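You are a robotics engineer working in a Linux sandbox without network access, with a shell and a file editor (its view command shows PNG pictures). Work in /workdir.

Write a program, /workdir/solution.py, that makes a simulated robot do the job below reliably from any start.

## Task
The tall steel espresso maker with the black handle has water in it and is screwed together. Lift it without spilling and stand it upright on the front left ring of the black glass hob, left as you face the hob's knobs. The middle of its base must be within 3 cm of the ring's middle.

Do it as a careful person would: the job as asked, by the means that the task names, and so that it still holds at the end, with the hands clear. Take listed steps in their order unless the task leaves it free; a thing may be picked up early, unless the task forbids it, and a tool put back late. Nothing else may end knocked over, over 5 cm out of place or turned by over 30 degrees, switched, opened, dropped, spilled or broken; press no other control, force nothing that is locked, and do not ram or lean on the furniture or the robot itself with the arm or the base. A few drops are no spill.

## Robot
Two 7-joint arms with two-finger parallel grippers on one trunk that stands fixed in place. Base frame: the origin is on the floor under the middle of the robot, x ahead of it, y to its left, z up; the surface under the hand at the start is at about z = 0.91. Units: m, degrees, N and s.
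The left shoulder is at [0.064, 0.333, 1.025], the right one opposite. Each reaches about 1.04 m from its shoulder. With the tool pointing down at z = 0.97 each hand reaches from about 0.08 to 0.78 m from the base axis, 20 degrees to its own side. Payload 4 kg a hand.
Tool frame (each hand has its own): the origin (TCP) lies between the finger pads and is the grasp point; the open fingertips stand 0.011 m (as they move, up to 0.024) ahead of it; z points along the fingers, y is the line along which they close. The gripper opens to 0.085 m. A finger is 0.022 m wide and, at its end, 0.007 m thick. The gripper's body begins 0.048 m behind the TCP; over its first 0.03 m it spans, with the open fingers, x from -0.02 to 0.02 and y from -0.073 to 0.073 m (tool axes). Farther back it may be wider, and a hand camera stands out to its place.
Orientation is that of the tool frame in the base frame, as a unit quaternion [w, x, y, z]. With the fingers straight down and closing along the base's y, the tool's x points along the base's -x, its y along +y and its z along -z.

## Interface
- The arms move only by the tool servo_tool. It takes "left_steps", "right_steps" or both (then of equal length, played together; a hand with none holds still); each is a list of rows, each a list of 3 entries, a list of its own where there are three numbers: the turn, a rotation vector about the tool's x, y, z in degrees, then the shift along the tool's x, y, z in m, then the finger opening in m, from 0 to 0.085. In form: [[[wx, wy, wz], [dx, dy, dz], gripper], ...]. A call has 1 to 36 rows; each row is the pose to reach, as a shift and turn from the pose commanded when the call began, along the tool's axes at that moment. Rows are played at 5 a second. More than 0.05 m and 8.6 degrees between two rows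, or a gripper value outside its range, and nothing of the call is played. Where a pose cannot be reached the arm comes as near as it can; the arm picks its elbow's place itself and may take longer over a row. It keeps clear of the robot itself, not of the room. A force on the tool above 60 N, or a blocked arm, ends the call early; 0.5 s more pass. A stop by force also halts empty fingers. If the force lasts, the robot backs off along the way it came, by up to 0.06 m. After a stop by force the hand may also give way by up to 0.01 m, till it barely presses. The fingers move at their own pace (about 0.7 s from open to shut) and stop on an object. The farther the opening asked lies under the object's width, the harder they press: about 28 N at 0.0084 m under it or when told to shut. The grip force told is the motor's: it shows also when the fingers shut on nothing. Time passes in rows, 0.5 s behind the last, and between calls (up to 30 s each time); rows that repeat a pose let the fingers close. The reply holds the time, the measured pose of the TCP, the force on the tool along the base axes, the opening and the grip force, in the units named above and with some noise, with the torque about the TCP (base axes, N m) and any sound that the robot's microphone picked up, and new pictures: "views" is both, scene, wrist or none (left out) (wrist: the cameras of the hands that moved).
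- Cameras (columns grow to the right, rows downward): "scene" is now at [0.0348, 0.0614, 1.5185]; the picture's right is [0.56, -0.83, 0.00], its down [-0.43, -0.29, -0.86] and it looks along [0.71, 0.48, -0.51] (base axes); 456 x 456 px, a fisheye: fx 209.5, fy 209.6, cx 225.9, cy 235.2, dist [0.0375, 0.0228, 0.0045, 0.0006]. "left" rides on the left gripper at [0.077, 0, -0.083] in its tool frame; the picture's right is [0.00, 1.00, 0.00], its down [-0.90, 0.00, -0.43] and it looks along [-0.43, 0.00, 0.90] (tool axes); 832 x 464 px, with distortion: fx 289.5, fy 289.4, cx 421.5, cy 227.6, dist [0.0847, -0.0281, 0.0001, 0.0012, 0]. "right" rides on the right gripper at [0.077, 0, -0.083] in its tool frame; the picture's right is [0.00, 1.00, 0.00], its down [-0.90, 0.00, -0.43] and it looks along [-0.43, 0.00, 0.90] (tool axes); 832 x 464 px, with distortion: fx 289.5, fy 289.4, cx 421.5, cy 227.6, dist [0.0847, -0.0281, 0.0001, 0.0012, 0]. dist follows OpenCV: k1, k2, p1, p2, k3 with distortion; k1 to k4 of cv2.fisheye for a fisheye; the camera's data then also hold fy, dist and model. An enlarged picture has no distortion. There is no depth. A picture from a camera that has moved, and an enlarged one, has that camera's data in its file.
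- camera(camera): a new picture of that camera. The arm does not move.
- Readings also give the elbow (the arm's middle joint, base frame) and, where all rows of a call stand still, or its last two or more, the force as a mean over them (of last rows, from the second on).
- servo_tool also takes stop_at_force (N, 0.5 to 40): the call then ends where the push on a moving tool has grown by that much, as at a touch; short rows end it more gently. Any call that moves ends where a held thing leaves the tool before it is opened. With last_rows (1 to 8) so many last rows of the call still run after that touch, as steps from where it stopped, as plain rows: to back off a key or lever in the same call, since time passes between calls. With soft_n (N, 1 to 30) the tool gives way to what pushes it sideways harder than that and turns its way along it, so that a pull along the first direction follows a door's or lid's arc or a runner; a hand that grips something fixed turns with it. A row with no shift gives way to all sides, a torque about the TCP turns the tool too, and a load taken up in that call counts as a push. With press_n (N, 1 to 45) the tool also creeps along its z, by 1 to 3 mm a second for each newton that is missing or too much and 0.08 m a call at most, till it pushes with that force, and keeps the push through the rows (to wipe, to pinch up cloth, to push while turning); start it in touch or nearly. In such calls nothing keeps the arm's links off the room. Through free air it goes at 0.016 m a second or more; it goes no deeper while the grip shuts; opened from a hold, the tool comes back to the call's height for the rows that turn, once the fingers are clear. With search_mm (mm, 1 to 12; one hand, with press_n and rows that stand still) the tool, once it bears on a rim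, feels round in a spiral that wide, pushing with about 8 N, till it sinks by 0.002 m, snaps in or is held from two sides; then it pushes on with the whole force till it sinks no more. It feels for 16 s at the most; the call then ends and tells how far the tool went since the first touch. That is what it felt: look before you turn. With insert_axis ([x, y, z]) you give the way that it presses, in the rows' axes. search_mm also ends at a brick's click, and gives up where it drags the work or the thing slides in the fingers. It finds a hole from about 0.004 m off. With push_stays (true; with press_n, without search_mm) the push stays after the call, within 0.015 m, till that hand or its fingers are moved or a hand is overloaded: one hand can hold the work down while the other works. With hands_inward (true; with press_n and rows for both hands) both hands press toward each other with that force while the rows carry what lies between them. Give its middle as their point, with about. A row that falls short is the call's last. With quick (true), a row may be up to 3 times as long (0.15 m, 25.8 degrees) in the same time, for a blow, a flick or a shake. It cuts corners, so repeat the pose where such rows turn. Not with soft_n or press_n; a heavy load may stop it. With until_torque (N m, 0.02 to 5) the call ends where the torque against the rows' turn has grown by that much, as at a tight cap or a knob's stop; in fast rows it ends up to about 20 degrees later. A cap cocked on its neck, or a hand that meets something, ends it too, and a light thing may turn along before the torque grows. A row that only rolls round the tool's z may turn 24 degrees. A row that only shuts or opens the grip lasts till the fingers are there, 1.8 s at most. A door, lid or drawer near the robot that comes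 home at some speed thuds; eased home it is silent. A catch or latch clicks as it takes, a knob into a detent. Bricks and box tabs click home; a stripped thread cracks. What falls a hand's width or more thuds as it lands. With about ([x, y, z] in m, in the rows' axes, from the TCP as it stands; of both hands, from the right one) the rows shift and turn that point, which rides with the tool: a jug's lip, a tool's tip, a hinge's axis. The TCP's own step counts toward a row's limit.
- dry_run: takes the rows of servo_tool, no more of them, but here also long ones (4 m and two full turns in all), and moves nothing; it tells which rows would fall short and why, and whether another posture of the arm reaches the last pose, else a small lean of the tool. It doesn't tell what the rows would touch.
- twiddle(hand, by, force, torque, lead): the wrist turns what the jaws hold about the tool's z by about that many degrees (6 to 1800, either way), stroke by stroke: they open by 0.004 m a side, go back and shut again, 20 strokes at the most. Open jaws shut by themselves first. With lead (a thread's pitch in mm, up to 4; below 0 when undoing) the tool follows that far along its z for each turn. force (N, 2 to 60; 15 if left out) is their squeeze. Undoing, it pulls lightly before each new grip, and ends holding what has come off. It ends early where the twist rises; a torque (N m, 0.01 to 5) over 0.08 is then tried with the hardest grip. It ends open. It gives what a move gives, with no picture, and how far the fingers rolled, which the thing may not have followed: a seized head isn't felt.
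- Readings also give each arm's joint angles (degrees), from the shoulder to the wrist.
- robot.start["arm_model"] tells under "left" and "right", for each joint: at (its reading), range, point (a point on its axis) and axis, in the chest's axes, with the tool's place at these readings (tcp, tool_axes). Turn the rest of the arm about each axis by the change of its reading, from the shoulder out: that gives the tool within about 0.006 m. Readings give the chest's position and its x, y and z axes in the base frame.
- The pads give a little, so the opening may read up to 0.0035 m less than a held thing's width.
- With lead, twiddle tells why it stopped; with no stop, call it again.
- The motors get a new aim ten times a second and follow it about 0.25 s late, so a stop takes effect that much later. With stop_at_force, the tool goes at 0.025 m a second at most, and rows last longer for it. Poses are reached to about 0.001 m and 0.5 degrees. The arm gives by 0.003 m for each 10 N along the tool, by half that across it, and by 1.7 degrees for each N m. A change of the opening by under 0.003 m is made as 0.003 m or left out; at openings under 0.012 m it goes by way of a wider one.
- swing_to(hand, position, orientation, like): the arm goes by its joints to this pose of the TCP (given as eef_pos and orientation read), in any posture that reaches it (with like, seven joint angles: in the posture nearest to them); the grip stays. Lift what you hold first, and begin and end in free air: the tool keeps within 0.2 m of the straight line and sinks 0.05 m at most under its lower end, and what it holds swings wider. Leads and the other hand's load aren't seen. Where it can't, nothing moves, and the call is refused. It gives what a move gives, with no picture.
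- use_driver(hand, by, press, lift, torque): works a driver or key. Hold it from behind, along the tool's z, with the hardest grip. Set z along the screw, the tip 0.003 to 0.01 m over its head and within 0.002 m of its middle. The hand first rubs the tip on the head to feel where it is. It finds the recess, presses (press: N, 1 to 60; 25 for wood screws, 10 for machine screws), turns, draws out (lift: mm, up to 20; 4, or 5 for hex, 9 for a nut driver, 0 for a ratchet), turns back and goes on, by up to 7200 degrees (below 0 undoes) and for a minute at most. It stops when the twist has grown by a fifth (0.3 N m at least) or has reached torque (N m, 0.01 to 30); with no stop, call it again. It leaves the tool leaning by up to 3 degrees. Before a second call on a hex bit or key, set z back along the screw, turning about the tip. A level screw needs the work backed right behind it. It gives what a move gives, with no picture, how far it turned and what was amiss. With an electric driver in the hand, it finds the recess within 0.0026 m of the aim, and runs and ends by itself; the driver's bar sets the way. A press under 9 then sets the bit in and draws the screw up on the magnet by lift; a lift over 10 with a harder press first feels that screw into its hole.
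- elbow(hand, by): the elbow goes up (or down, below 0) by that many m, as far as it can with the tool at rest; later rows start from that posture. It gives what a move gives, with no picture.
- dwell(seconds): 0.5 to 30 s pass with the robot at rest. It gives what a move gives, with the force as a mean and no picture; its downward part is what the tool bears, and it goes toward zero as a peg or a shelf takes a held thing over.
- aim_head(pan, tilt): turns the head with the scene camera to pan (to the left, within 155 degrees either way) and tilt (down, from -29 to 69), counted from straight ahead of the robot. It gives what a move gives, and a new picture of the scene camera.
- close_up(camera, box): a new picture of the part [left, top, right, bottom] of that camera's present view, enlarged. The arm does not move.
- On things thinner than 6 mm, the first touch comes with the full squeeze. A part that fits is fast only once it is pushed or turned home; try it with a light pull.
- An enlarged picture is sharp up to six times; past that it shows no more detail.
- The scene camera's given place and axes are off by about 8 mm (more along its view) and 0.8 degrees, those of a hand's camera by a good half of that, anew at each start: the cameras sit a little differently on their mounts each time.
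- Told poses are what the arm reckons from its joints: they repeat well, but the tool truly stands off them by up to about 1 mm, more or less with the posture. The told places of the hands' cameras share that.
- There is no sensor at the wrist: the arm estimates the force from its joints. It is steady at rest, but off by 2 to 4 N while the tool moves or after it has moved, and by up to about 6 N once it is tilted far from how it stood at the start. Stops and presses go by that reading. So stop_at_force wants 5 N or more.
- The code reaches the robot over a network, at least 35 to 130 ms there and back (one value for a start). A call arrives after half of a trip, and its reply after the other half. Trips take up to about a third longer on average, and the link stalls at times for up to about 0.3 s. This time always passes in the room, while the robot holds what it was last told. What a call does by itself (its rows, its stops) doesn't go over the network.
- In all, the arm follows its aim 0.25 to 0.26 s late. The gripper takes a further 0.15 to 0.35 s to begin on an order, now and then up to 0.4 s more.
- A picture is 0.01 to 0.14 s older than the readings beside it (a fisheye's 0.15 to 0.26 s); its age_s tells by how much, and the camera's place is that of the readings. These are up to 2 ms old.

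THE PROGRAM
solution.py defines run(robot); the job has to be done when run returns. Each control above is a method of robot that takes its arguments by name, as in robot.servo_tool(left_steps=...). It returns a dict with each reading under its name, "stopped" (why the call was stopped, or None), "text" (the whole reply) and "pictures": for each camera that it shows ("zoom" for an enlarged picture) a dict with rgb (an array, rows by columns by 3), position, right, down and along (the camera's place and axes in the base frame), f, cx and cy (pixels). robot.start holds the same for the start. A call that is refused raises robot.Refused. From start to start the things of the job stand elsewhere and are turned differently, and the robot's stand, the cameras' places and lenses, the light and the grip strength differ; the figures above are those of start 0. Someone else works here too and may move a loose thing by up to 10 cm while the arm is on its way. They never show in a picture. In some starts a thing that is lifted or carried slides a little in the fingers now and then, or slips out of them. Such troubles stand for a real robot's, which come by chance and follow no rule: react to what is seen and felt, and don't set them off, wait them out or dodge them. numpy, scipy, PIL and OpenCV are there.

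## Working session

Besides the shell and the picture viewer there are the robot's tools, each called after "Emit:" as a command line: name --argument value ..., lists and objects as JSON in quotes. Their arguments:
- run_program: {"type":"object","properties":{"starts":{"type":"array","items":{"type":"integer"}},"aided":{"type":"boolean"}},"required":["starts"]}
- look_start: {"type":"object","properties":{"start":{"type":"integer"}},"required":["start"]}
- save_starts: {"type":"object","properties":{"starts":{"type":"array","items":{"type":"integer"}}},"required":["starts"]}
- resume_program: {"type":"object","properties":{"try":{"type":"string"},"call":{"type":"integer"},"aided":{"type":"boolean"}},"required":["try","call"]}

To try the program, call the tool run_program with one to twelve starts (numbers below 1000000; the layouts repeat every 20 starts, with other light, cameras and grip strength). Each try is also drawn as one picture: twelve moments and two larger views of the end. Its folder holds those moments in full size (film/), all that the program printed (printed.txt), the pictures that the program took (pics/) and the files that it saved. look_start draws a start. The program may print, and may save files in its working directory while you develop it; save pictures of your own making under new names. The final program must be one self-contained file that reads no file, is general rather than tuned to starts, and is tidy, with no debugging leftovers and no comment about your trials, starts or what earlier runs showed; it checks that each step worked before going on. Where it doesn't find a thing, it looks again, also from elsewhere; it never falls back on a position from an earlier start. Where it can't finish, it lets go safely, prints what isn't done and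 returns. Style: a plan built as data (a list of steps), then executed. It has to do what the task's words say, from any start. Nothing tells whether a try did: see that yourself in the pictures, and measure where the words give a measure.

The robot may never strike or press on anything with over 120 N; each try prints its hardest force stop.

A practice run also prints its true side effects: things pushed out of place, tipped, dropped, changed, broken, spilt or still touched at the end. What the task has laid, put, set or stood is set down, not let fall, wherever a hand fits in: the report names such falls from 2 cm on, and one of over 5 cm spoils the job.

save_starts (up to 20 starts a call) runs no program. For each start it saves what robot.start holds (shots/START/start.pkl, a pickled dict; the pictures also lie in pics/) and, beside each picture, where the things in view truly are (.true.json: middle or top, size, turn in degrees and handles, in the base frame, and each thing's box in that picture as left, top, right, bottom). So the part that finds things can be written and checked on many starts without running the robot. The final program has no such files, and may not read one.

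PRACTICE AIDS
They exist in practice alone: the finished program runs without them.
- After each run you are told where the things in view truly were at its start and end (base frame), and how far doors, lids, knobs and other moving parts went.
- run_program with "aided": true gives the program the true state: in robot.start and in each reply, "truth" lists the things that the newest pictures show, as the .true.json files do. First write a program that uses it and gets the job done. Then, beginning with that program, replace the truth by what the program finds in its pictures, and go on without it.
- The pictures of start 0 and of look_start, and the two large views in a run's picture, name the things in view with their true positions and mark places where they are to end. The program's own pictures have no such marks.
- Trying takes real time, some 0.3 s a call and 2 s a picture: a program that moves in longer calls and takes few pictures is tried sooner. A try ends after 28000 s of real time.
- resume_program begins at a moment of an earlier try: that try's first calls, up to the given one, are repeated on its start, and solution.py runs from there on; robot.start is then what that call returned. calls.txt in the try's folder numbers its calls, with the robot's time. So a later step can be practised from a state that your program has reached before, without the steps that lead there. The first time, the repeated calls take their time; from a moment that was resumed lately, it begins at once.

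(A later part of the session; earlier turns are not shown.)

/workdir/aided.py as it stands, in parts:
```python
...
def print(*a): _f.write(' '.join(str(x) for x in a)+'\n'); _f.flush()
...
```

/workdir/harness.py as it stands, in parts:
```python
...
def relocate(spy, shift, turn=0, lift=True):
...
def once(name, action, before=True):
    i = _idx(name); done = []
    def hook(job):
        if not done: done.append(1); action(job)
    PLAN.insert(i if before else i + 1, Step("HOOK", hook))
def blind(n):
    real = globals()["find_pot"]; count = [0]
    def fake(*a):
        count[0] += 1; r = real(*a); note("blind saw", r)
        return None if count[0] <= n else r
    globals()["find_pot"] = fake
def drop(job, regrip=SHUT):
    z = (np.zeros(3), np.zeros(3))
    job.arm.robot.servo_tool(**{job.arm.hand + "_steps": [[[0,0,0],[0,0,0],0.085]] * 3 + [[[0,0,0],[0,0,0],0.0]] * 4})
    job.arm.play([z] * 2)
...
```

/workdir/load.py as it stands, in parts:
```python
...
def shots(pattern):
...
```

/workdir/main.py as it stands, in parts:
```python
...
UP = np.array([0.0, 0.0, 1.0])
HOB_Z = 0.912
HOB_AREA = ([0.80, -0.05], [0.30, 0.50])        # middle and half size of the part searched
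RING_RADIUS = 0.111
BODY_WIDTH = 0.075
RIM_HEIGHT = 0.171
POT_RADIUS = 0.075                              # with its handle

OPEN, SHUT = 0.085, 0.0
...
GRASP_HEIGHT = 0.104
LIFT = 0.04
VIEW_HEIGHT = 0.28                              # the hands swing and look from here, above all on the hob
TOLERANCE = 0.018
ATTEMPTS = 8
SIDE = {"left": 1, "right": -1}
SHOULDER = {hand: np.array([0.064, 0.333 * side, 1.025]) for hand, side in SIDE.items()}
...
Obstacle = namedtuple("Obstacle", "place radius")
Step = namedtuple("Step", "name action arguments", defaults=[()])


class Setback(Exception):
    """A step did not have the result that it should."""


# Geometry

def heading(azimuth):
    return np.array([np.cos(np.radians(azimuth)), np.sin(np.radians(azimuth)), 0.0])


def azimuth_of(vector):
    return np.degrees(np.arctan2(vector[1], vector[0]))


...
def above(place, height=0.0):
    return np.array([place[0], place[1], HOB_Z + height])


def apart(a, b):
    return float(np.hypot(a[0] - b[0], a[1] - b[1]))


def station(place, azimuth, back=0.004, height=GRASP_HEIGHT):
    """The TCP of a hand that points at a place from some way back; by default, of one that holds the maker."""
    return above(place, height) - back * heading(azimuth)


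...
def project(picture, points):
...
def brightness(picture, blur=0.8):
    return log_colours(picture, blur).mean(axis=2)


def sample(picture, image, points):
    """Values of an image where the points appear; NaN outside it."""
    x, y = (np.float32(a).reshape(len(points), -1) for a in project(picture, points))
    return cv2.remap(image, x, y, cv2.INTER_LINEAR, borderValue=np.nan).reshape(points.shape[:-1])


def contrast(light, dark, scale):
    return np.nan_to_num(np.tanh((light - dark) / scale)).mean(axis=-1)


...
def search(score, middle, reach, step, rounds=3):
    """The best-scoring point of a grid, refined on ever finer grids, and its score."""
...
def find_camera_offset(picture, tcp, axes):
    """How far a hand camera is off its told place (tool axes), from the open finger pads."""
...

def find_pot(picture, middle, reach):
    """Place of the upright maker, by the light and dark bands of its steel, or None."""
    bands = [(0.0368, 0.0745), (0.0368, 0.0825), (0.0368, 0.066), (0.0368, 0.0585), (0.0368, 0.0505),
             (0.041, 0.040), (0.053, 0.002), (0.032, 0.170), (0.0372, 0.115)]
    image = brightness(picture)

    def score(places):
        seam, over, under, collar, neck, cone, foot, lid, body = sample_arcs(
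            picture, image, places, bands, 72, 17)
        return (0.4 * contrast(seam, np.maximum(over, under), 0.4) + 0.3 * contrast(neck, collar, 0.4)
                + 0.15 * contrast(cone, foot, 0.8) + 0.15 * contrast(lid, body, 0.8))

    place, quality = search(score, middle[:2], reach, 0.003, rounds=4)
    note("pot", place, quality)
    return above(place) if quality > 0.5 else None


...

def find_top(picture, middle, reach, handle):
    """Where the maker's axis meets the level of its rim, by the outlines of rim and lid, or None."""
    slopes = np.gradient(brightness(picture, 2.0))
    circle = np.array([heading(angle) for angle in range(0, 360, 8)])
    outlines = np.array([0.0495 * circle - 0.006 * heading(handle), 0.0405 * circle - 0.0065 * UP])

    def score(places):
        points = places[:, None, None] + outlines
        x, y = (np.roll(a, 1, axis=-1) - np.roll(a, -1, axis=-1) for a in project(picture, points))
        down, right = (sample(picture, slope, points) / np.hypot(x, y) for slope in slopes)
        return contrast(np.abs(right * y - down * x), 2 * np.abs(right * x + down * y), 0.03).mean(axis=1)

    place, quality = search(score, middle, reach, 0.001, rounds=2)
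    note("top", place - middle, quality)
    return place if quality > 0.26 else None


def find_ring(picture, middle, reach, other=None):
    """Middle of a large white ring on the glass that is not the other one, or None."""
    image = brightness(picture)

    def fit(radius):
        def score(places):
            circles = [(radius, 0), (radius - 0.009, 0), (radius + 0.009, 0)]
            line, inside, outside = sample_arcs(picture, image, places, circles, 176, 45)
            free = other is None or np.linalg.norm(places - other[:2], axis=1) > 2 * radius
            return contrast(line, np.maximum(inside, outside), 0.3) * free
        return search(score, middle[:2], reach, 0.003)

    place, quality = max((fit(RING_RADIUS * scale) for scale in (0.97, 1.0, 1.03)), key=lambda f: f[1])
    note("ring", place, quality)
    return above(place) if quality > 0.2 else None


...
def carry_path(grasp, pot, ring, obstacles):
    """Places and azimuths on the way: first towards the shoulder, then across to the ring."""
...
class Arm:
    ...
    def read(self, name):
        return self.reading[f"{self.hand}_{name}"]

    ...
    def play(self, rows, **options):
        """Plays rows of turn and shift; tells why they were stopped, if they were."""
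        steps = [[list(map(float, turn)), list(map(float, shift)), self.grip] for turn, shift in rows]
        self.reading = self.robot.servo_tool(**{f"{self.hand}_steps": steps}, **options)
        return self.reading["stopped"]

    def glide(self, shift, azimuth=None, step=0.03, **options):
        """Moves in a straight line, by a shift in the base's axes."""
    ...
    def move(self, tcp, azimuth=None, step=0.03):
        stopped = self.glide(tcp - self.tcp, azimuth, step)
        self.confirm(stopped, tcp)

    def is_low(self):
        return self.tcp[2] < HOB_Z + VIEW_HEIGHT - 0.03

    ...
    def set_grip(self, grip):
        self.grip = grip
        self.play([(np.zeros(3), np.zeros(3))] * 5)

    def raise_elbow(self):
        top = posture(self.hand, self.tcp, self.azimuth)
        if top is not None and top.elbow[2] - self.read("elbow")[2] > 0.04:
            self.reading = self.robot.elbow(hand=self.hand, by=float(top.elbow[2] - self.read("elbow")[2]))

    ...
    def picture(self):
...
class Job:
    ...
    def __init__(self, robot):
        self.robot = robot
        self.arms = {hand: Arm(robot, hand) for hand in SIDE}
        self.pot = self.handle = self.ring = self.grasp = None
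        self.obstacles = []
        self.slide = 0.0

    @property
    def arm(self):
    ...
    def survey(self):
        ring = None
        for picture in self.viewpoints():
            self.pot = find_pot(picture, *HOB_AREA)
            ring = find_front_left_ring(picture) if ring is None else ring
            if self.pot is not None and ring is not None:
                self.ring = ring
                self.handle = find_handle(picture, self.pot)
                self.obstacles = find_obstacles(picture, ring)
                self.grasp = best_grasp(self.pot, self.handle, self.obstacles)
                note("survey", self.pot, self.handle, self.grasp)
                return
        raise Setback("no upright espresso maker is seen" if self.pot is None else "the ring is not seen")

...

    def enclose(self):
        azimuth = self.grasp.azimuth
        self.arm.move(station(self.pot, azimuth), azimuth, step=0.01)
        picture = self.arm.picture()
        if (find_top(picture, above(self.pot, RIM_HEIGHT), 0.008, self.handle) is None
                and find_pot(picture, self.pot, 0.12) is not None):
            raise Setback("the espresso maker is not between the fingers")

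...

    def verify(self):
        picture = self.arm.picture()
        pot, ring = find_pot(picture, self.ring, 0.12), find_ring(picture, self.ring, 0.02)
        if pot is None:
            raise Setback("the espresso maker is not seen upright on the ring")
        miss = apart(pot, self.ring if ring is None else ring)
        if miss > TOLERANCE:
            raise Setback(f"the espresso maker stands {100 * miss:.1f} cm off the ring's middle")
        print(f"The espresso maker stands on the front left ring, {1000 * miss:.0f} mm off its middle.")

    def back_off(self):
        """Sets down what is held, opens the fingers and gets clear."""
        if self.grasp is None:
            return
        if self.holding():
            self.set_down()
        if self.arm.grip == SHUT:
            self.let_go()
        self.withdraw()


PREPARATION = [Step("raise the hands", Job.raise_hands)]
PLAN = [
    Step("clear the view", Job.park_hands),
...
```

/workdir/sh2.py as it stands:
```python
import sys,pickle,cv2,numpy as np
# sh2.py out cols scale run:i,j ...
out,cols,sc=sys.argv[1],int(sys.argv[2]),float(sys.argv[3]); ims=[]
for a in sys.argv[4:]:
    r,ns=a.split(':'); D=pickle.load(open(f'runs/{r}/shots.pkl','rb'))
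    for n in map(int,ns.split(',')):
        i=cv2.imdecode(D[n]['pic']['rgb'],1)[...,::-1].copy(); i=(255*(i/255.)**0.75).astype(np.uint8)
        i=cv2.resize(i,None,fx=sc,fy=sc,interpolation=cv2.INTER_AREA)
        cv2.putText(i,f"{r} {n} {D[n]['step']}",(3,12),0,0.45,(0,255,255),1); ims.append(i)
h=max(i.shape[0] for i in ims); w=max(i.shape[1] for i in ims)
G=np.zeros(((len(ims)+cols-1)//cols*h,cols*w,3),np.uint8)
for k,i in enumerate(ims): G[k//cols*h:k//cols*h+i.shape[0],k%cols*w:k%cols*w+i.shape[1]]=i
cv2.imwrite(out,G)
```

```bash
cd /workdir && sed -n '/STEP grip/,$p' runs/010_start4/log.txt | cut -c1-210 | head -50; python3 sh2.py pics/a.png 2 0.7 010_start4:10,11,12,13
```

```text
STEP grip
    servo_tool 51.80 right [0.8568, -0.2302, 1.0161] [29, 56, 8, 74, -77, -54, 46] el 1.26 F [3.8, -3.5, -0.8] op=0.0756 21.00  
STEP lift
    pic 9 right [([0.861, -0.23, 0.946], -94.0, 0)]
top [0.0002, -0.001, 0.0204] 0.57
    servo_tool 54.50 right [0.8574, -0.2305, 1.0548] [29, 52, 7, 73, -80, -54, 52] el 1.28 F [3.3, -3.8, -8.9] op=0.0768 20.60  
    pic 10 right [([0.861, -0.23, 0.96], -92.0, 0)]
top [0.0004, 0.0, -0.0034] 0.53
    servo_tool 56.70 right [0.8571, -0.2306, 1.0803] [29, 50, 6, 72, -81, -53, 56] el 1.29 F [3.1, -3.3, -10.2] op=0.0768 21.30  
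    pic 11 right [([0.86, -0.23, 0.985], -92.0, 0)]
top [-0.0004, -0.0002, -0.004] 0.54
STEP HOOK
    servo_tool 59.90 right [0.8573, -0.2301, 1.079] [29, 50, 7, 72, -81, -53, 55] el 1.29 F [2.6, -3.1, -3.6] op=0.0828 20.80  
    servo_tool 60.90 right [0.8573, -0.2301, 1.0791] [29, 50, 7, 72, -81, -53, 55] el 1.29 F [2.5, -3.1, -3.7] op=0.0828 20.70  
STEP carry to the ring
    servo_tool 62.80 right [0.7832, -0.2004, 1.0838] [35, 44, 6, 85, -80, -60, 49] el 1.32 F [4.2, -3.1, -9.1] op=0.0828 21.00  
STEP back off
    servo_tool 64.40 right [0.7835, -0.2005, 1.0823] [35, 44, 6, 85, -80, -60, 48] el 1.32 F [4.0, -3.4, -8.9] op=0.0856 0.50  
    servo_tool 66.40 right [0.705, -0.1551, 1.083] [43, 40, 4, 94, -84, -68, 46] el 1.34 F [3.0, -3.0, -9.1] op=0.0856 0.10  
    servo_tool 68.20 right [0.644, -0.1209, 1.1915] [49, 30, 1, 90, -92, -75, 61] el 1.39 F [2.8, -3.5, -10.8] op=0.0856 0.20  
STEP clear the view
    swing_to 75.80 right [0.5798, -0.4402, 1.1904] [2, 0, 30, 132, 44, -43, -31] el 1.45 F [4.1, -3.4, -9.5] op=0.0856 0.20  
STEP survey the hob
    pic 12 scene [([0.57, -0.426, 1.074], -60.0, 9)]
    pic 13 zoom [([0.57, -0.426, 1.074], -60.0, 9)]
pot [1.0878, 0.165] 0.50
ring [0.704, -0.2828] 0.95
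ring [0.7172, 0.1552] 0.91
obstacle [0.9872, -0.0688] 0.19
obstacle [0.9552, 0.0464] 0.36
survey [1.0878, 0.165, 0.912] -171 Grasp(hand='left', azimuth=-75, swivel=-60)
STEP measure the ring
    swing_to 82.60 left [0.5528, 0.2493, 1.1921] [-7, 0, 11, 132, 65, -54, -43] el 1.45 F [-0.8, 2.4, -0.3] op=0.0853 0.10  
    pic 14 left [([0.571, -0.426, 1.074], -60.0, 9)]
offset [-0.003, -0.0064, 0.0074] 0.59
ring [0.6937, 0.1505] 0.76
STEP face the espresso maker
STEP back off
STEP clear the view
    swing_to 85.10 left [0.5802, 0.4402, 1.1918] [-12, 1, 16, 132, 44, -42, -31] el 1.45 F [-0.8, 0.4, 0.6] op=0.0853 0.10  
STEP survey the hob
    pic 15 scene [([0.571, -0.426, 1.074], -60.0, 8)]
    pic 16 zoom [([0.571, -0.426, 1.074], -60.0, 8)]
pot [1.0883, 0.165] 0.51
ring [0.704, -0.2828] 0.95
ring [0.7172, 0.1552] 0.92
obstacle [0.9872, -0.0688] 0.19
obstacle [0.9552, 0.0464] 0.36
survey [1.0883, 0.165, 0.912] -171 Grasp(hand='left', azimuth=-75, swivel=-60)
STEP measure the ring
```

View /workdir/runs/010_start4/film.png

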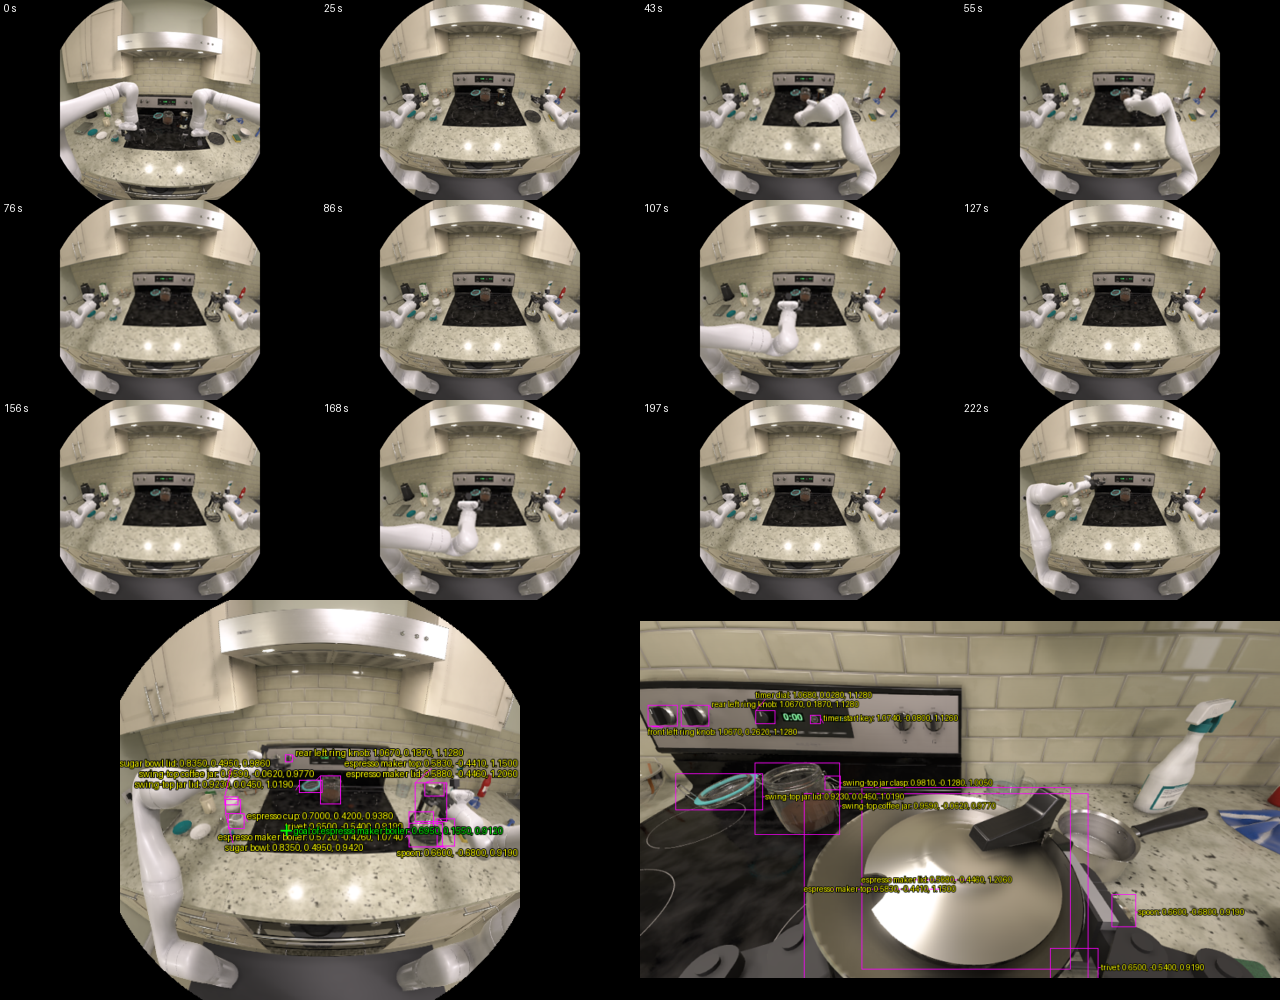

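```bash
cd /workdir && sed -n '/RELOCATED/,$p' runs/010_start0/log.txt | grep -v '^obstacle\|^offset\|^STEP come' | cut -c1-200 | sed -n '8,70p'; for d in runs/00[6-9]*/ runs/010*/; do echo -n "$(basename $d | cut -d_ -f2 | cut -c6-):$(grep -A1 'STEP grip' $d/log.txt | tail -1 | grep -o 'op=.*' | awk '{print $2}') "; done
```

```text
STEP survey the hob
    pic 10 scene [([1.001, -0.004, 0.946], -94.0, 0)]
    pic 11 zoom [([1.001, -0.004, 0.946], -94.0, 0)]
pot [0.9607, 0.0121] 0.81
ring [0.7245, 0.16] 0.79
ring [0.7232, -0.2498] 0.81
survey [0.9607, 0.0121, 0.912] -102 Grasp(hand='left', azimuth=-20, swivel=-50)
STEP measure the ring
    swing_to 80.70 left [0.5526, 0.2398, 1.1916] [-14, -2, -4, 134, 53, -47, -37] el 1.44 F [4.8, 1.6, 1.8] op=0.0848 0.10  
    pic 12 left [([1.001, -0.004, 0.946], -94.0, 0)]
ring [0.7485, 0.1547] 0.94
STEP face the espresso maker
    swing_to 85.70 left [0.7966, 0.0754, 1.1922] [59, 45, 72, 93, 41, -40, -76] el 1.32 F [5.7, 1.7, 1.5] op=0.0851 0.20  
    pic 13 left [([1.001, -0.004, 0.946], -94.0, 0)]
pot [1.0025, -0.0042] 0.88
handle -93
cost Grasp(hand='left', azimuth=-20, swivel=-50) 74.35 Grasp(hand='left', azimuth=-25, swivel=-10) 66.40
    swing_to 89.70 left [0.8214, 0.0803, 1.1923] [27, 32, 21, 87, 39, -28, -45] el 1.38 F [6.0, 2.3, 1.8] op=0.0851 0.00  
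    pic 14 left [([1.001, -0.004, 0.946], -94.0, 0)]
pot [1.003, -0.004] 0.83
handle -93
cost Grasp(hand='left', azimuth=-25, swivel=-10) 66.72 Grasp(hand='left', azimuth=-25, swivel=-10) 66.72
    servo_tool 93.10 left [0.8394, 0.0722, 1.0461] [30, 48, 26, 92, 21, -45, -33] el 1.30 F [6.3, 1.2, 0.9] op=0.0851 0.00  
    pic 15 left [([1.001, -0.004, 0.946], -94.0, 0)]
pot [1.0021, -0.0043] 0.87
    servo_tool 95.00 left [0.8846, 0.0501, 1.015] [28, 55, 24, 80, 21, -41, -34] el 1.26 F [6.5, 2.0, 1.4] op=0.0851 0.10  
    pic 16 left [([1.001, -0.004, 0.946], -94.0, 0)]
pot [1.0021, -0.0052] 0.75
    servo_tool 96.70 left [0.9203, 0.0331, 1.0167] [27, 59, 24, 70, 22, -35, -38] el 1.24 F [5.9, 1.2, 2.8] op=0.0851 0.10  
    pic 17 left [([1.001, -0.004, 0.946], -94.0, 0)]
pot [1.0023, -0.0054] 0.62
    servo_tool 98.50 left [0.9572, 0.0151, 1.0162] [25, 64, 21, 58, 27, -27, -42] el 1.21 F [6.6, 1.0, 2.4] op=0.0851 0.00  
    pic 18 left [([1.001, -0.004, 0.946], -94.0, 0)]
pot [1.002, -0.0045] 0.66
STEP reach round the body
    servo_tool 100.80 left [0.9983, -0.0022, 1.0157] [22, 70, 16, 40, 36, -18, -48] el 1.16 F [5.0, 2.8, 1.7] op=0.0851 0.20  
    pic 19 left [([1.001, -0.004, 0.946], -94.0, 0)]
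top [-0.0008, 0.0002, 0.0006] 0.47
STEP grip
    servo_tool 103.30 left [0.9985, -0.0024, 1.0162] [22, 70, 16, 40, 35, -18, -48] el 1.16 F [4.8, 3.2, 2.3] op=0.0756 27.70  
STEP lift
    pic 20 left [([1.002, -0.004, 0.946], -93.0, 0)]
top [-0.001, 0.0004, 0.023] 0.50
    servo_tool 106.30 left [0.9994, -0.003, 1.0161] [20, 70, 11, 39, 44, -14, -53] el 1.17 F [4.5, 1.7, 2.1] op=0.0756 27.60 stopped in row 8 (left hand): the arm was blocked; the commanded pose is no
    pic 21 left [([1.003, -0.005, 0.946], -93.0, 0)]
top [0.0006, -0.0004, 0.0224] 0.58
    servo_tool 109.80 left [0.972, 0.007, 1.0164] [22, 64, 13, 50, 40, -17, -48] el 1.21 F [6.1, 1.1, 2.7] op=0.0756 27.50 stopped in row 10 (left hand): the arm was blocked; the commanded pose is now
    pic 22 left [([0.976, 0.005, 0.946], -93.0, 0)]
top [0.001, -0.001, 0.022] 0.66
    servo_tool 113.20 left [0.9441, 0.017, 1.0166] [22, 59, 13, 59, 38, -19, -46] el 1.24 F [6.6, 1.0, 0.1] op=0.0756 27.70 stopped in row 10 (left hand): the arm was blocked; the commanded pose is no
    pic 23 left [([0.948, 0.015, 0.946], -93.0, 0)]
top [0.001, -0.001, 0.022] 0.60
    servo_tool 116.70 left [0.9164, 0.0278, 1.0177] [23, 55, 12, 66, 38, -19, -44] el 1.27 F [5.2, -0.7, -0.5] op=0.0756 28.20 stopped in row 10 (left hand): the arm was blocked; the commanded pose is
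    pic 24 left [([0.92, 0.026, 0.947], -93.0, 1)]
top [0.0028, -0.001, 0.0218] 0.58
    servo_tool 120.40 left [0.8881, 0.0382, 1.0558] [22, 48, 11, 73, 40, -18, -43] el 1.30 F [6.9, -0.1, -6.9] op=0.0756 27.90  
    pic 25 left [([0.893, 0.036, 0.985], -93.0, 0)]
top [0.0016, -0.001, 0.021] 0.58
STEP carry to the ring
    servo_tool 122.80 left [0.8219, 0.0837, 1.0565] [28, 44, 23, 96, 22, -46, -30] el 1.32 F [7.1, 0.3, -7.1] op=0.0756 28.00  
    pic 26 left [([0.837, 0.077, 0.987], -94.0, 9)]
top [-0.001, 0.001, 0.01] 0.24
    servo_tool 124.70 left [0.7832, 0.1197, 1.0564] [25, 40, 23, 105, 24, -52, -28] el 1.34 F [6.3, -1.3, -6.5] op=0.0756 27.90  
20: 23: 27: 28: 29: 32: 41: 52: 63: 74: 100:27.90 104:27.60 105:34.50 106:29.20 107:35.90 108:42.60 110:29.00 111:39.20 113:20.90 115:36.70 116:40.60 117: 107:35.90 113:20.90 117:36.20 119:21.10 120:37.90 52:32.40 0:27.70 17:27.40 4:21.00 6:31.80 9:21.50 
```

```bash
cd /workdir && sed -n '/RELOCATED/,$p' runs/010_start0/log.txt | sed -n '/STEP carry/,$p' | cut -c1-200; python3 sh2.py pics/a.png 2 0.7 010_start0:25,26,27,28
```

```text
STEP carry to the ring
    servo_tool 122.80 left [0.8219, 0.0837, 1.0565] [28, 44, 23, 96, 22, -46, -30] el 1.32 F [7.1, 0.3, -7.1] op=0.0756 28.00  
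    pic 26 left [([0.837, 0.077, 0.987], -94.0, 9)]
top [-0.001, 0.001, 0.01] 0.24
    servo_tool 124.70 left [0.7832, 0.1197, 1.0564] [25, 40, 23, 105, 24, -52, -28] el 1.34 F [6.3, -1.3, -6.5] op=0.0756 27.90  
    pic 27 left [([0.798, 0.113, 0.987], -94.0, 9)]
top [0.0024, -0.004, 0.0046] 0.24
    servo_tool 126.70 left [0.7446, 0.1571, 1.0556] [23, 37, 24, 114, 28, -58, -28] el 1.36 F [8.6, 0.5, -6.6] op=0.0756 28.40  
    pic 28 left [([0.759, 0.15, 0.986], -94.0, 9)]
top [0.002, -0.003, 0.006] 0.28
    servo_tool 128.40 left [0.7455, 0.1569, 1.0724] [23, 35, 24, 113, 29, -56, -29] el 1.37 F [5.8, 1.7, -6.2] op=0.0756 27.80  
    pic 29 left [([0.76, 0.15, 1.003], -94.0, 9)]
top [0.0016, -0.003, 0.006] 0.28
STEP set down
    servo_tool 135.50 left [0.7458, 0.1561, 1.0208] [23, 42, 24, 114, 25, -64, -25] el 1.34 F [7.0, 0.8, -1.2] op=0.0756 27.70 stopped in row 31 (left hand): the force on the tool changed by as much a
STEP let go
    servo_tool 138.60 left [0.7459, 0.1564, 1.0197] [23, 42, 24, 114, 25, -64, -25] el 1.34 F [6.4, 1.4, 1.4] op=0.0848 0.10  
STEP withdraw
    servo_tool 140.60 left [0.6636, 0.1947, 1.0208] [20, 37, 26, 130, 28, -76, -21] el 1.36 F [6.3, 1.1, 1.2] op=0.0848 0.10  
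    servo_tool 142.80 left [0.6007, 0.2246, 1.1922] [19, 4, 26, 128, 49, -45, -36] el 1.44 F [6.2, 0.8, 1.8] op=0.0848 0.00  
STEP check the result
    pic 30 left [([0.759, 0.149, 0.946], -94.0, 0)]
pot [0.7608, 0.1489] 0.91
ring [0.7473, 0.1552] 0.42
```

View /workdir/pics/a.png

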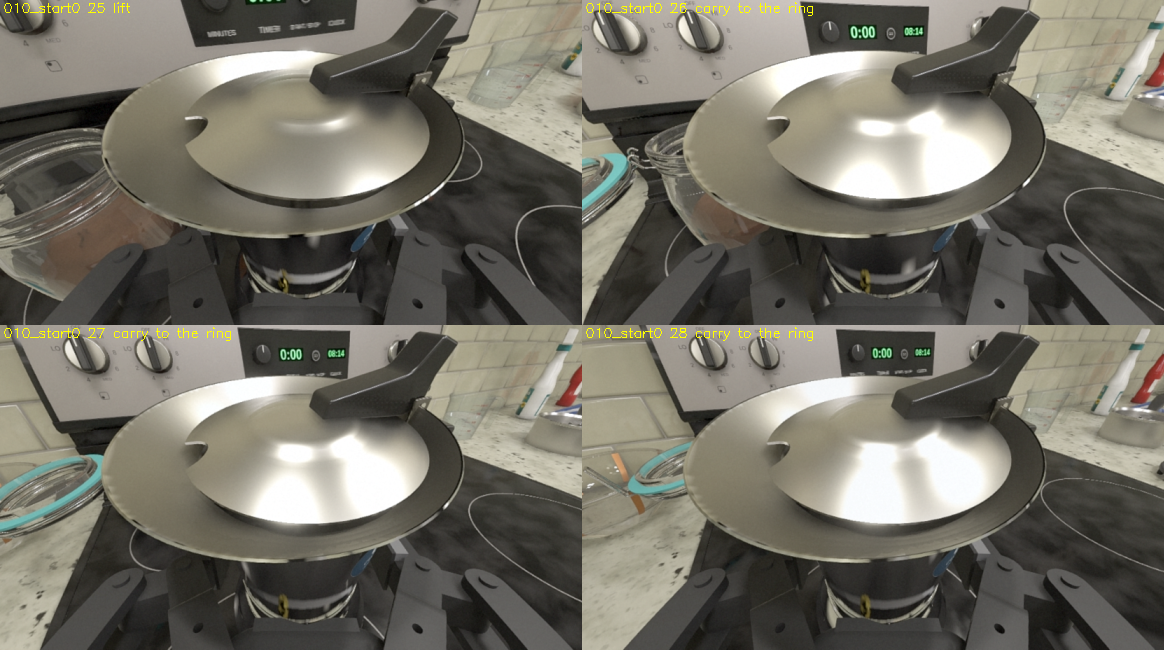

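```bash
cd /workdir && cat load.py; python3 - <<'E'
s=open('main.py').read()
old=s[s.index("def find_top("):s.index("def find_ring(")]
new='''def find_hold(picture, tcp, azimuth, handle):
    """How the maker sits between the fingers, by the outlines of its rim and lid; None if it is not there."""
    frame = np.array([heading(azimuth), heading(azimuth + 90), UP])
    circle = np.array([heading(angle) for angle in range(0, 360, 8)])
    outlines = np.array([0.0495 * circle - 0.006 * heading(handle - azimuth), 0.0405 * circle - 0.0065 * UP])

    def fit(blur, *where, **how):
        slopes = np.gradient(brightness(picture, blur))

        def score(holds):
            tops = np.c_[holds[:, :2], RIM_HEIGHT - holds[:, 2]]
            turns = Rotation.from_euler("y", holds[:, 3:], degrees=True).as_matrix()
            points = tcp + (tops[:, None, None] + outlines) @ (turns.transpose(0, 2, 1) @ frame)[:, None]
            x, y = (np.roll(a, 1, axis=-1) - np.roll(a, -1, axis=-1) for a in project(picture, points))
            down, right = (sample(picture, slope, points) / np.hypot(x, y) for slope in slopes)
            return contrast(np.abs(right * y - down * x), 2 * np.abs(right * x + down * y), 0.06 / blur).mean(axis=1)

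        return search(score, *where, **how)

    rough, _ = fit(BLUR0, [FIRM_HOLD.ahead, 0, GRASP_HEIGHT + 0.034, 0], [0.008, 0.002, 0.038, 24], [0.002, 0.002, 0.002, 3], rounds=1)
    (ahead, _, depth, lean), quality = fit(2.0, rough, [0.003, 0.002, 0.003, 4], [0.001, 0.001, 0.001, 1], rounds=2)
    note("hold", ahead, depth, lean, quality)
    return Hold(ahead, depth, lean) if quality > 0.26 else None


'''
s=s.replace(old,old+new)
s=s.replace('''Step = namedtuple(''','''Hold = namedtuple("Hold", "ahead depth lean")       # the maker's axis and foot from the TCP, and its lean
FIRM_HOLD = Hold(0.004, GRASP_HEIGHT, 0.0)
BLUR0=3.5
Step = namedtuple(''')
open('main_try.py','w').write(s)
E
cat > t14.py <<'E'
import pickle,glob,cv2,time,sys,re,numpy as np
from multiprocessing import Pool
OUT=[]
def note(*a): OUT.append(a)
exec(open('main_try.py').read())
if len(sys.argv)>1: BLUR0=float(sys.argv[1])
def job(d):
    D=pickle.load(open(d+'/shots.pkl','rb')); off={}; res=[]
    for n,s in enumerate(D):
        if s['cam'] not in SIDE: continue
        h=s['cam']; st=s['state']; p=dict(s['pic']); p['rgb']=cv2.imdecode(p['rgb'],1)
        tcp=np.array(st[h+'_eef_pos']); ax=Rotation.from_quat(np.roll(st[h+'_orientation'],-1)).as_matrix()
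        if s['step'] in('measure the ring','face the espresso maker') and st[h+'_opening']>0.084:
            o,q=find_camera_offset(p,tcp,ax)
            if q>off.get(h,(0,0))[1]: off[h]=(o,q)
        if h not in off: continue
        p['position']=p['position']+ax@off[h][0]
        az=azimuth_of(ax[:,2])
        if s['step']=='reach round the body': az0=az
        inh=s['step'] in('reach round the body','grip','lift','carry to the ring')
        if not inh and s['step'] not in('measure the ring','check the result'): continue
        t=time.time(); find_hold(p,tcp,az,-94+(az-az0 if inh else 0)); a=OUT[-1]
        tr=[t for t in s['truth'] or [] if t['name']=='espresso maker boiler']
        res.append((d,n,inh,*a[1:],time.time()-t,(round(tcp[2]-tr[0]['centre'][2]+0.034,3),tr[0]['tilt']) if tr else None))
    return res
ds=[d for d in sorted(glob.glob('runs/008*')+glob.glob('runs/009*')+glob.glob('runs/010*')+glob.glob('runs/011*'))]
with Pool(6) as P: R=sum(P.map(job,ds),[])
I=[r for r in R if r[2]]; O=[r for r in R if not r[2]]
print(len(I),len(O),'time',np.mean([r[7] for r in R]))
print('in q',np.percentile([r[6] for r in I],[0,2,10,50]).round(2),'out q',np.percentile([r[6] for r in O],[50,90,98,100]).round(2))
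for r in I:
    if abs(r[3]-0.004)>0.004 or abs(r[4]-0.104)>0.004 or abs(r[5])>2.5 or r[6]<0.33: print(r[0][5:],r[1],np.round(r[3:7],3),r[8])
E
nproc; OMP_NUM_THREADS=1 python3 t14.py
```

```text
import pickle,glob,cv2,numpy as np
exec(open('main.py').read())
def note(*a): pass
def shots(pattern):
    for f in sorted(glob.glob('runs/'+pattern+'/shots.pkl')):
        best={}
        for i,s in enumerate(pickle.load(open(f,'rb'))):
            p=s['pic']; p['rgb']=cv2.imdecode(p['rgb'],1); h=s['cam']; s['run']=f.split('/')[1]; s['i']=i
            if h in SIDE:
                s['tcp']=np.array(s['state'][h+'_eef_pos']); s['axes']=Rotation.from_quat(np.roll(s['state'][h+'_orientation'],-1)).as_matrix()
                if h not in best: best[h]=find_camera_offset(p,s['tcp'],s['axes'])[0]
                p['position']=p['position']+s['axes']@best[h]
            yield s
2
156 53 time 1.33581362957019
in q [0.35 0.37 0.48 0.61] out q [0.29 0.46 0.5  0.59]
008_start107 11 [0.001 0.144 1.    0.615] None
008_start107 12 [0.002 0.145 0.8   0.583] None
008_start113 8 [ 0.008  0.102 -0.6    0.495] None
008_start113 9 [ 0.01   0.102 -1.2    0.488] None
008_start113 10 [ 0.009  0.102 -1.     0.469] None
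008_start113 11 [ 0.009  0.102 -0.8    0.444] None
008_start113 12 [ 0.009  0.103 -1.     0.447] None
008_start113 13 [ 0.011  0.102 -2.     0.497] None
008_start113 14 [ 0.009  0.102 -0.6    0.499] None
008_start113 15 [ 0.009  0.102 -1.4    0.492] None
010_start0 26 [ 7.00e-03  1.05e-01 -1.00e+01  5.80e-01] (np.float64(0.104), 9)
010_start0 27 [ 7.00e-03  1.05e-01 -9.60e+00  6.34e-01] (np.float64(0.103), 9)
010_start0 28 [ 8.00e-03  1.05e-01 -9.60e+00  5.88e-01] (np.float64(0.104), 9)
010_start0 29 [ 8.00e-03  1.05e-01 -9.60e+00  5.98e-01] (np.float64(0.103), 9)
010_start4 10 [0.005 0.13  0.    0.603] (np.float64(0.129), 0)
010_start4 11 [ 0.005  0.13  -0.4    0.604] (np.float64(0.129), 0)
```

```bash
cd /workdir && cat >> t14.py <<'E'
for r in sorted(O,key=lambda r:-r[6])[:12]: print('OUT',r[0][5:],r[1],np.round(r[3:7],3).tolist())
for r in sorted(I,key=lambda r:r[6])[:6]: print('IN',r[0][5:],r[1],np.round(r[3:7],3).tolist())
E
python3 - <<'E'
s=open('/workdir/main_try.py').read()
old=s[s.index("        def score(holds):"):s.index("        return search(score, *where")]
new='''        def score(holds):
            axes = Rotation.from_euler("y", holds[:, 3:], degrees=True).as_matrix().transpose(0, 2, 1) @ frame
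            tops = tcp + (np.c_[holds[:, :2], RIM_HEIGHT - holds[:, 2]][:, None] @ axes)[:, 0]
            points = tops[:, None, None] + outlines @ axes[:, None]
            x, y = (np.roll(a, 1, axis=-1) - np.roll(a, -1, axis=-1) for a in project(picture, points))
            down, right = (sample(picture, slope, points) / np.hypot(x, y) for slope in slopes)
            edges = contrast(np.abs(right * y - down * x), 2 * np.abs(right * x + down * y), 0.06 / blur)
            eye_height = np.sum((picture["position"] - tops) * axes[:, 2], axis=1)
            return edges.mean(axis=1) * np.clip(eye_height / 0.015, 0, 1)

'''
open('/workdir/main_try.py','w').write(s.replace(old,new))
E
OMP_NUM_THREADS=1 python3 t14.py | grep -v 008_start113
```

```text
156 53 time 1.2402285537080902
in q [0.24 0.28 0.35 0.61] out q [0.21 0.28 0.33 0.34]
008_start107 11 [0.001 0.144 1.    0.615] None
008_start107 12 [0.002 0.145 0.8   0.583] None
009_start113 8 [ 0.01   0.102 -4.     0.265] None
009_start113 9 [ 0.004  0.102 -4.     0.244] None
009_start113 10 [ 0.005  0.102 -1.4    0.28 ] None
009_start113 11 [ 0.004  0.102 -1.4    0.279] None
009_start113 12 [ 0.004  0.102 -1.     0.299] None
009_start113 13 [ 0.006  0.102 -2.6    0.336] None
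009_start113 15 [ 0.005  0.102 -3.8    0.295] None
010_start0 26 [ 7.00e-03  1.05e-01 -1.00e+01  5.80e-01] (np.float64(0.104), 9)
010_start0 27 [ 7.00e-03  1.05e-01 -9.60e+00  6.34e-01] (np.float64(0.103), 9)
010_start0 28 [ 8.00e-03  1.05e-01 -9.60e+00  5.88e-01] (np.float64(0.104), 9)
010_start0 29 [ 8.00e-03  1.05e-01 -9.60e+00  5.98e-01] (np.float64(0.103), 9)
010_start4 10 [0.005 0.13  0.    0.603] (np.float64(0.129), 0)
010_start4 11 [ 0.005  0.13  -0.4    0.604] (np.float64(0.129), 0)
OUT 008_start104 2 [0.004, 0.171, 12.6, 0.336]
OUT 010_start9 8 [0.007, 0.178, 14.8, 0.333]
OUT 010_start6 4 [0.007, 0.179, 15.0, 0.319]
OUT 008_start116 17 [0.006, 0.113, 9.2, 0.31]
OUT 010_start4 26 [0.007, 0.121, 14.8, 0.302]
OUT 010_start4 14 [0.007, 0.122, 14.4, 0.279]
OUT 008_start111 2 [0.006, 0.179, 18.2, 0.278]
OUT 010_start4 35 [0.007, 0.121, 14.4, 0.278]
OUT 010_start0 2 [-0.005, 0.166, 22.4, 0.276]
OUT 010_start4 31 [0.008, 0.121, 14.4, 0.271]
OUT 010_start4 17 [0.007, 0.121, 14.6, 0.266]
OUT 010_start4 39 [0.009, 0.122, 13.6, 0.258]
IN 009_start113 9 [0.004, 0.102, -4.0, 0.244]
IN 009_start113 8 [0.01, 0.102, -4.0, 0.265]
IN 009_start113 11 [0.004, 0.102, -1.4, 0.279]
IN 009_start113 10 [0.005, 0.102, -1.4, 0.28]
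IN 009_start113 15 [0.005, 0.102, -3.8, 0.295]
```

```bash
cd /workdir && python3 - <<'E'
s=open('main.py').read()
def rep(a,b,cnt=1):
    global s
    assert s.count(a)>=1,a
    s=s.replace(a,b)
def between(a,b,new):
    global s
    i=s.index(a); j=s.index(b,i); s=s[:i]+new+s[j:]

between("def find_top(","def find_ring(",'''def fit_hold(picture, tcp, azimuth, handle, guess, reach=(0.006, 0.006, 0.004, 0)):
    """The hold that best fits the outlines of the maker's rim and lid, and its score.

    The search reaches so far from the guess: ahead, aside, in depth and in lean.
    """
    frame = np.array([heading(azimuth), heading(azimuth + 90), UP])
    circle = np.array([heading(angle) for angle in range(0, 360, 8)])
    outlines = np.array([0.0495 * circle - 0.006 * heading(handle), 0.0405 * circle - 0.0065 * UP])

    def scoring(blur):
        slopes = np.gradient(brightness(picture, blur))

        def score(holds):
            axes = Rotation.from_euler("y", -holds[:, 3:], degrees=True).as_matrix() @ frame
            tops = tcp + np.einsum("ni,nij->nj", np.c_[holds[:, :2], RIM_HEIGHT - holds[:, 2]], axes)
            points = tops[:, None, None] + outlines @ axes[:, None]
            x, y = (np.roll(a, 1, axis=-1) - np.roll(a, -1, axis=-1) for a in project(picture, points))
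            down, right = (sample(picture, slope, points) / np.hypot(x, y) for slope in slopes)
            edges = contrast(np.abs(right * y - down * x), 2 * np.abs(right * x + down * y), 0.06 / blur)
            eye_height = np.sum((picture["position"] - tops) * axes[:, 2], axis=1)
            return edges.mean(axis=1) * np.clip(eye_height / 0.01, 0, 1)
        return score

    step = np.array([0.002, 0.002, 0.002, 3])
    rough, _ = search(scoring(3.5), [guess.ahead, 0, guess.depth, guess.lean], reach, step, rounds=1)
    (ahead, _, depth, lean), quality = search(scoring(2.0), rough, step, step / 2, rounds=2)
    note("hold", np.array([ahead, depth, lean]), quality)
    return Hold(ahead, depth, lean), quality


''')
rep('''Step = namedtuple("Step", "name action arguments", defaults=[()])
''','''Step = namedtuple("Step", "name action arguments", defaults=[()])


class Hold(namedtuple("Hold", "ahead depth lean")):
    """How the maker sits in the fingers: its axis ahead of the TCP, its foot under it, its lean forwards."""

    @property
    def foot(self):
        """How far the middle of the foot is ahead of the TCP, and its lowest edge under it."""
        sin, cos = np.sin(np.radians(self.lean)), np.cos(np.radians(self.lean))
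        return self.ahead * cos - self.depth * sin, self.ahead * sin + self.depth * cos + FOOT_RADIUS * abs(sin)


FIRM_HOLD = Hold(0.004, GRASP_HEIGHT, 0.0)
''')
rep("BODY_WIDTH = 0.075\n","BODY_WIDTH = 0.075\nFOOT_RADIUS = 0.053\n")
rep("HOB_AREA = ([0.80, -0.05], [0.30, 0.50])","HOB_AREA = ([0.79, -0.05], [0.27, 0.50])")
rep('def station(place, azimuth, back=0.004, height=GRASP_HEIGHT):','def station(place, azimuth, back=FIRM_HOLD.ahead, height=GRASP_HEIGHT):')
rep("by default, of one that holds the maker","by default, of one that grips the maker")
rep("def find_pot(picture, middle, reach):","def find_pot(picture, middle, reach, least=0.5):")
rep("return above(place) if quality > 0.5 else None","return above(place) if quality > least else None")
rep("self.pot = find_pot(picture, *HOB_AREA)","self.pot = find_pot(picture, *HOB_AREA, least=0.58)")
rep("        self.slide = 0.0\n\n    @property","        self.hold = FIRM_HOLD\n\n    @property")
rep("TOLERANCE = 0.018","MAX_LEAN = 18\nTOLERANCE = 0.018")

between("    def enclose(self):","    def verify(self):",'''    def fit_hold(self, picture, *where):
        return fit_hold(picture, self.arm.tcp, self.arm.azimuth, self.handle - self.grasp.azimuth, *where)

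    def enclose(self):
        azimuth = self.grasp.azimuth
        self.arm.move(station(self.pot, azimuth), azimuth, step=0.01)
        picture = self.arm.picture()
        _, quality = self.fit_hold(picture, FIRM_HOLD)
        if quality < 0.28 and find_pot(picture, self.pot, 0.12) is not None:
            raise Setback("the espresso maker is not between the fingers")

    def check_hold(self):
        if not BODY_WIDTH - 0.005 < self.arm.read("opening") < OPEN - 0.001:
            raise Setback("the fingers do not hold the espresso maker")

    def grip(self):
        self.arm.set_grip(SHUT)
        self.hold = FIRM_HOLD
        self.check_hold()

    def watch_hold(self):
        """Sees whether the maker has slid or turned in the fingers."""
        self.check_hold()
        picture = self.arm.picture()
        _, unchanged = self.fit_hold(picture, self.hold)
        hold, quality = self.fit_hold(picture, Hold(0.004, 0.138, 0), (0.008, 0.002, 0.038, 24))
        if quality > max(unchanged + 0.08, 0.3):
            self.hold = hold
        self.pot = above(self.arm.tcp + self.hold.foot[0] * heading(self.arm.azimuth))
        if abs(self.hold.lean) > MAX_LEAN:
            raise Setback("the espresso maker has turned in the fingers")

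    def lift(self):
        """Brings the maker's foot to LIFT above the glass, nearer to the shoulder if it is too heavy here."""
        arm = self.arm
        ordered, nearer = arm.tcp[2], np.zeros(3)
        for _ in range(10):
            self.watch_hold()
            height = HOB_Z + self.hold.foot[1] + LIFT
            if arm.tcp[2] > height - 0.008:
                return
            stopped = arm.glide(nearer + (height - ordered) * UP, step=0.006)
            ordered = arm.tcp[2] if stopped else height
            nearer = 0.03 * heading(azimuth_of(SHOULDER[arm.hand] - arm.tcp)) * (arm.tcp[2] <= height - 0.008)
        arm.glide((arm.tcp[2] - ordered) * UP, step=0.006)
        raise Setback("the espresso maker does not come up")

    def carry_to(self, place, azimuth):
        ahead, under = self.hold.foot
        self.arm.move(station(place, azimuth, ahead, under + LIFT), azimuth, step=0.016)
        self.lift()
        self.arm.raise_elbow()

    def carry(self):
        for place, azimuth in carry_path(self.grasp, self.pot, self.ring, self.obstacles):
            self.carry_to(place, azimuth)
        if apart(self.pot, self.ring) > 0.006:
            self.carry_to(self.ring, self.arm.azimuth)

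    def set_down(self):
        """Goes down till the hob bears the maker; a touch that comes early has to come twice."""
        arm = self.arm
        for _ in range(2):
            stopped = arm.glide((HOB_Z + GRASP_HEIGHT - 0.008 - arm.tcp[2]) * UP, step=0.002, stop_at_force=9)
            if arm.tcp[2] < HOB_Z + self.hold.foot[1] + 0.004:
                return
        if not stopped:
            raise Setback("the espresso maker does not come down on the hob")

    def let_go(self):
        """Opens the fingers and brings them under the flared rim, which is wider than they open."""
        arm = self.arm
        arm.set_grip(OPEN)
        if arm.read("opening") < OPEN - 0.003:
            raise Setback("the fingers did not open")
        for _ in range(2):
            if arm.tcp[2] > HOB_Z + GRASP_HEIGHT + 0.012:
                arm.glide((HOB_Z + GRASP_HEIGHT - arm.tcp[2]) * UP, step=0.004, stop_at_force=15)

    def withdraw(self):
        arm = self.arm
        if arm.is_low():
            arm.move(arm.tcp - 0.09 * heading(arm.azimuth), step=0.015)
            arm.move(above(arm.tcp - 0.07 * heading(arm.azimuth), VIEW_HEIGHT))

''')
between("    def back_off(self):","PREPARATION =",'''    def back_off(self):
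        """Sets down what is held and gets clear; empty fingers open only when they are away."""
        if self.grasp is None:
            return
        if self.arm.grip == SHUT and self.arm.read("opening") > 0.004:
            self.set_down()
            self.let_go()
        self.withdraw()
        if self.arm.grip == SHUT:
            self.arm.set_grip(OPEN)


''')
open('main.py','w').write(s)
E
cat > t14.py <<'E'
import pickle,glob,cv2,time,sys,re,numpy as np
from multiprocessing import Pool
def note(*a): pass
exec(open('main.py').read())
def job(d):
    D=pickle.load(open(d+'/shots.pkl','rb')); off={}; res=[]
    for n,s in enumerate(D):
        if s['cam'] not in SIDE: continue
        h=s['cam']; st=s['state']; p=dict(s['pic']); p['rgb']=cv2.imdecode(p['rgb'],1)
        tcp=np.array(st[h+'_eef_pos']); ax=Rotation.from_quat(np.roll(st[h+'_orientation'],-1)).as_matrix()
        if s['step'] in('measure the ring','face the espresso maker') and st[h+'_opening']>0.084:
            o,q=find_camera_offset(p,tcp,ax)
            if q>off.get(h,(0,0))[1]: off[h]=(o,q)
        if h not in off: continue
        p['position']=p['position']+ax@off[h][0]
        az=azimuth_of(ax[:,2])
        if s['step']=='reach round the body': az0=az
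        inh=s['step'] in('reach round the body','grip','lift','carry to the ring')
        if not inh and s['step'] not in('measure the ring','check the result','come down','come closer'): continue
        t=time.time(); hd=-94-(az0 if inh else az)
        a,qa=fit_hold(p,tcp,az,hd,FIRM_HOLD)
        b,qb=fit_hold(p,tcp,az,hd,Hold(0.004, 0.138, 0), (0.008, 0.002, 0.038, 24)) if inh else (a,qa)
        res.append((d[5:],n,inh,qa,qb,np.round(b,3).tolist(),np.round(b.foot,3).tolist(),s['step']))
    return res
ds=sorted(sum([glob.glob('runs/'+a) for a in sys.argv[1:]],[]))
with Pool(2) as P: R=sum(P.map(job,ds),[])
I=[r for r in R if r[2]]; O=[r for r in R if not r[2]]; Ee=[r for r in I if r[7].startswith('reach')]
print(len(I),len(O),'enclose q',np.sort([r[3] for r in Ee]).round(2)[:6],'out q',np.percentile([r[3] for r in O],[50,90,98,100]).round(2))
print('gain when unchanged',np.sort([r[4]-r[3] for r in I if r[4]<=r[3]+0.08]).round(3)[-5:])
for r in I:
    if r[4]>r[3]+0.08: print(r[0],r[1],round(r[3],2),round(r[4],2),r[5],r[6])
E
OMP_NUM_THREADS=1 python3 t14.py '008*' '009*' '010*'
```

```text
156 151 enclose q [0.37 0.39 0.46 0.52 0.56 0.59] out q [0.12 0.2  0.27 0.28]
gain when unchanged [0.    0.    0.001 0.002 0.016]
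008_start107 11 0.19 0.61 [0.001, 0.145, 1.8] [-0.004, 0.146]
008_start107 12 0.2 0.58 [0.002, 0.145, 0.6] [0.0, 0.146]
008_start113 12 0.29 0.41 [0.01, 0.103, -1.5] [0.012, 0.104]
010_start0 26 0.25 0.58 [0.007, 0.104, -9.6] [0.024, 0.111]
010_start0 27 0.28 0.63 [0.007, 0.105, -9.6] [0.024, 0.111]
010_start0 28 0.22 0.6 [0.006, 0.105, -9.0] [0.022, 0.111]
010_start0 29 0.21 0.61 [0.008, 0.105, -9.9] [0.026, 0.111]
010_start4 10 0.08 0.6 [0.005, 0.13, 0.0] [0.005, 0.13]
010_start4 11 -0.08 0.59 [0.005, 0.13, 0.0] [0.005, 0.13]
```

```bash
cd /workdir && sed -i 's/if quality < 0.28 and find_pot/if quality < 0.3 and find_pot/' main.py && cat >> harness.py <<'E'
def leave(job):
    a = job.arm; back = (a.axes.T @ (-heading(a.azimuth))).tolist()
    rows = [[[0,0,0],[0,0,0],0.085]] * 4 + [[[0,0,0],[b * 0.015 * k for b in back],0.085] for k in range(1, 6)] + [[[0,0,0],[b * 0.075 for b in back],0.0]] * 5
    a.robot.servo_tool(**{a.hand + "_steps": rows}); a.play([(np.zeros(3), np.zeros(3))] * 2)
def twice(job):
    drop(job); job.lift(); drop(job)
E
cat > tests.py <<'E'
TESTS = {
 0: lambda spy: relocate(spy, [0.09, -0.03], lift=False),
 4: lambda spy: once("carry to the ring", drop),
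 1: lambda spy: once("carry to the ring", leave),
 7: lambda spy: once("carry to the ring", twice),
 2: lambda spy: blind(3),
}
E
cat main.py dev.py harness.py tests.py > solution.py; python3 -m py_compile solution.py
```

```text
(no output)
```

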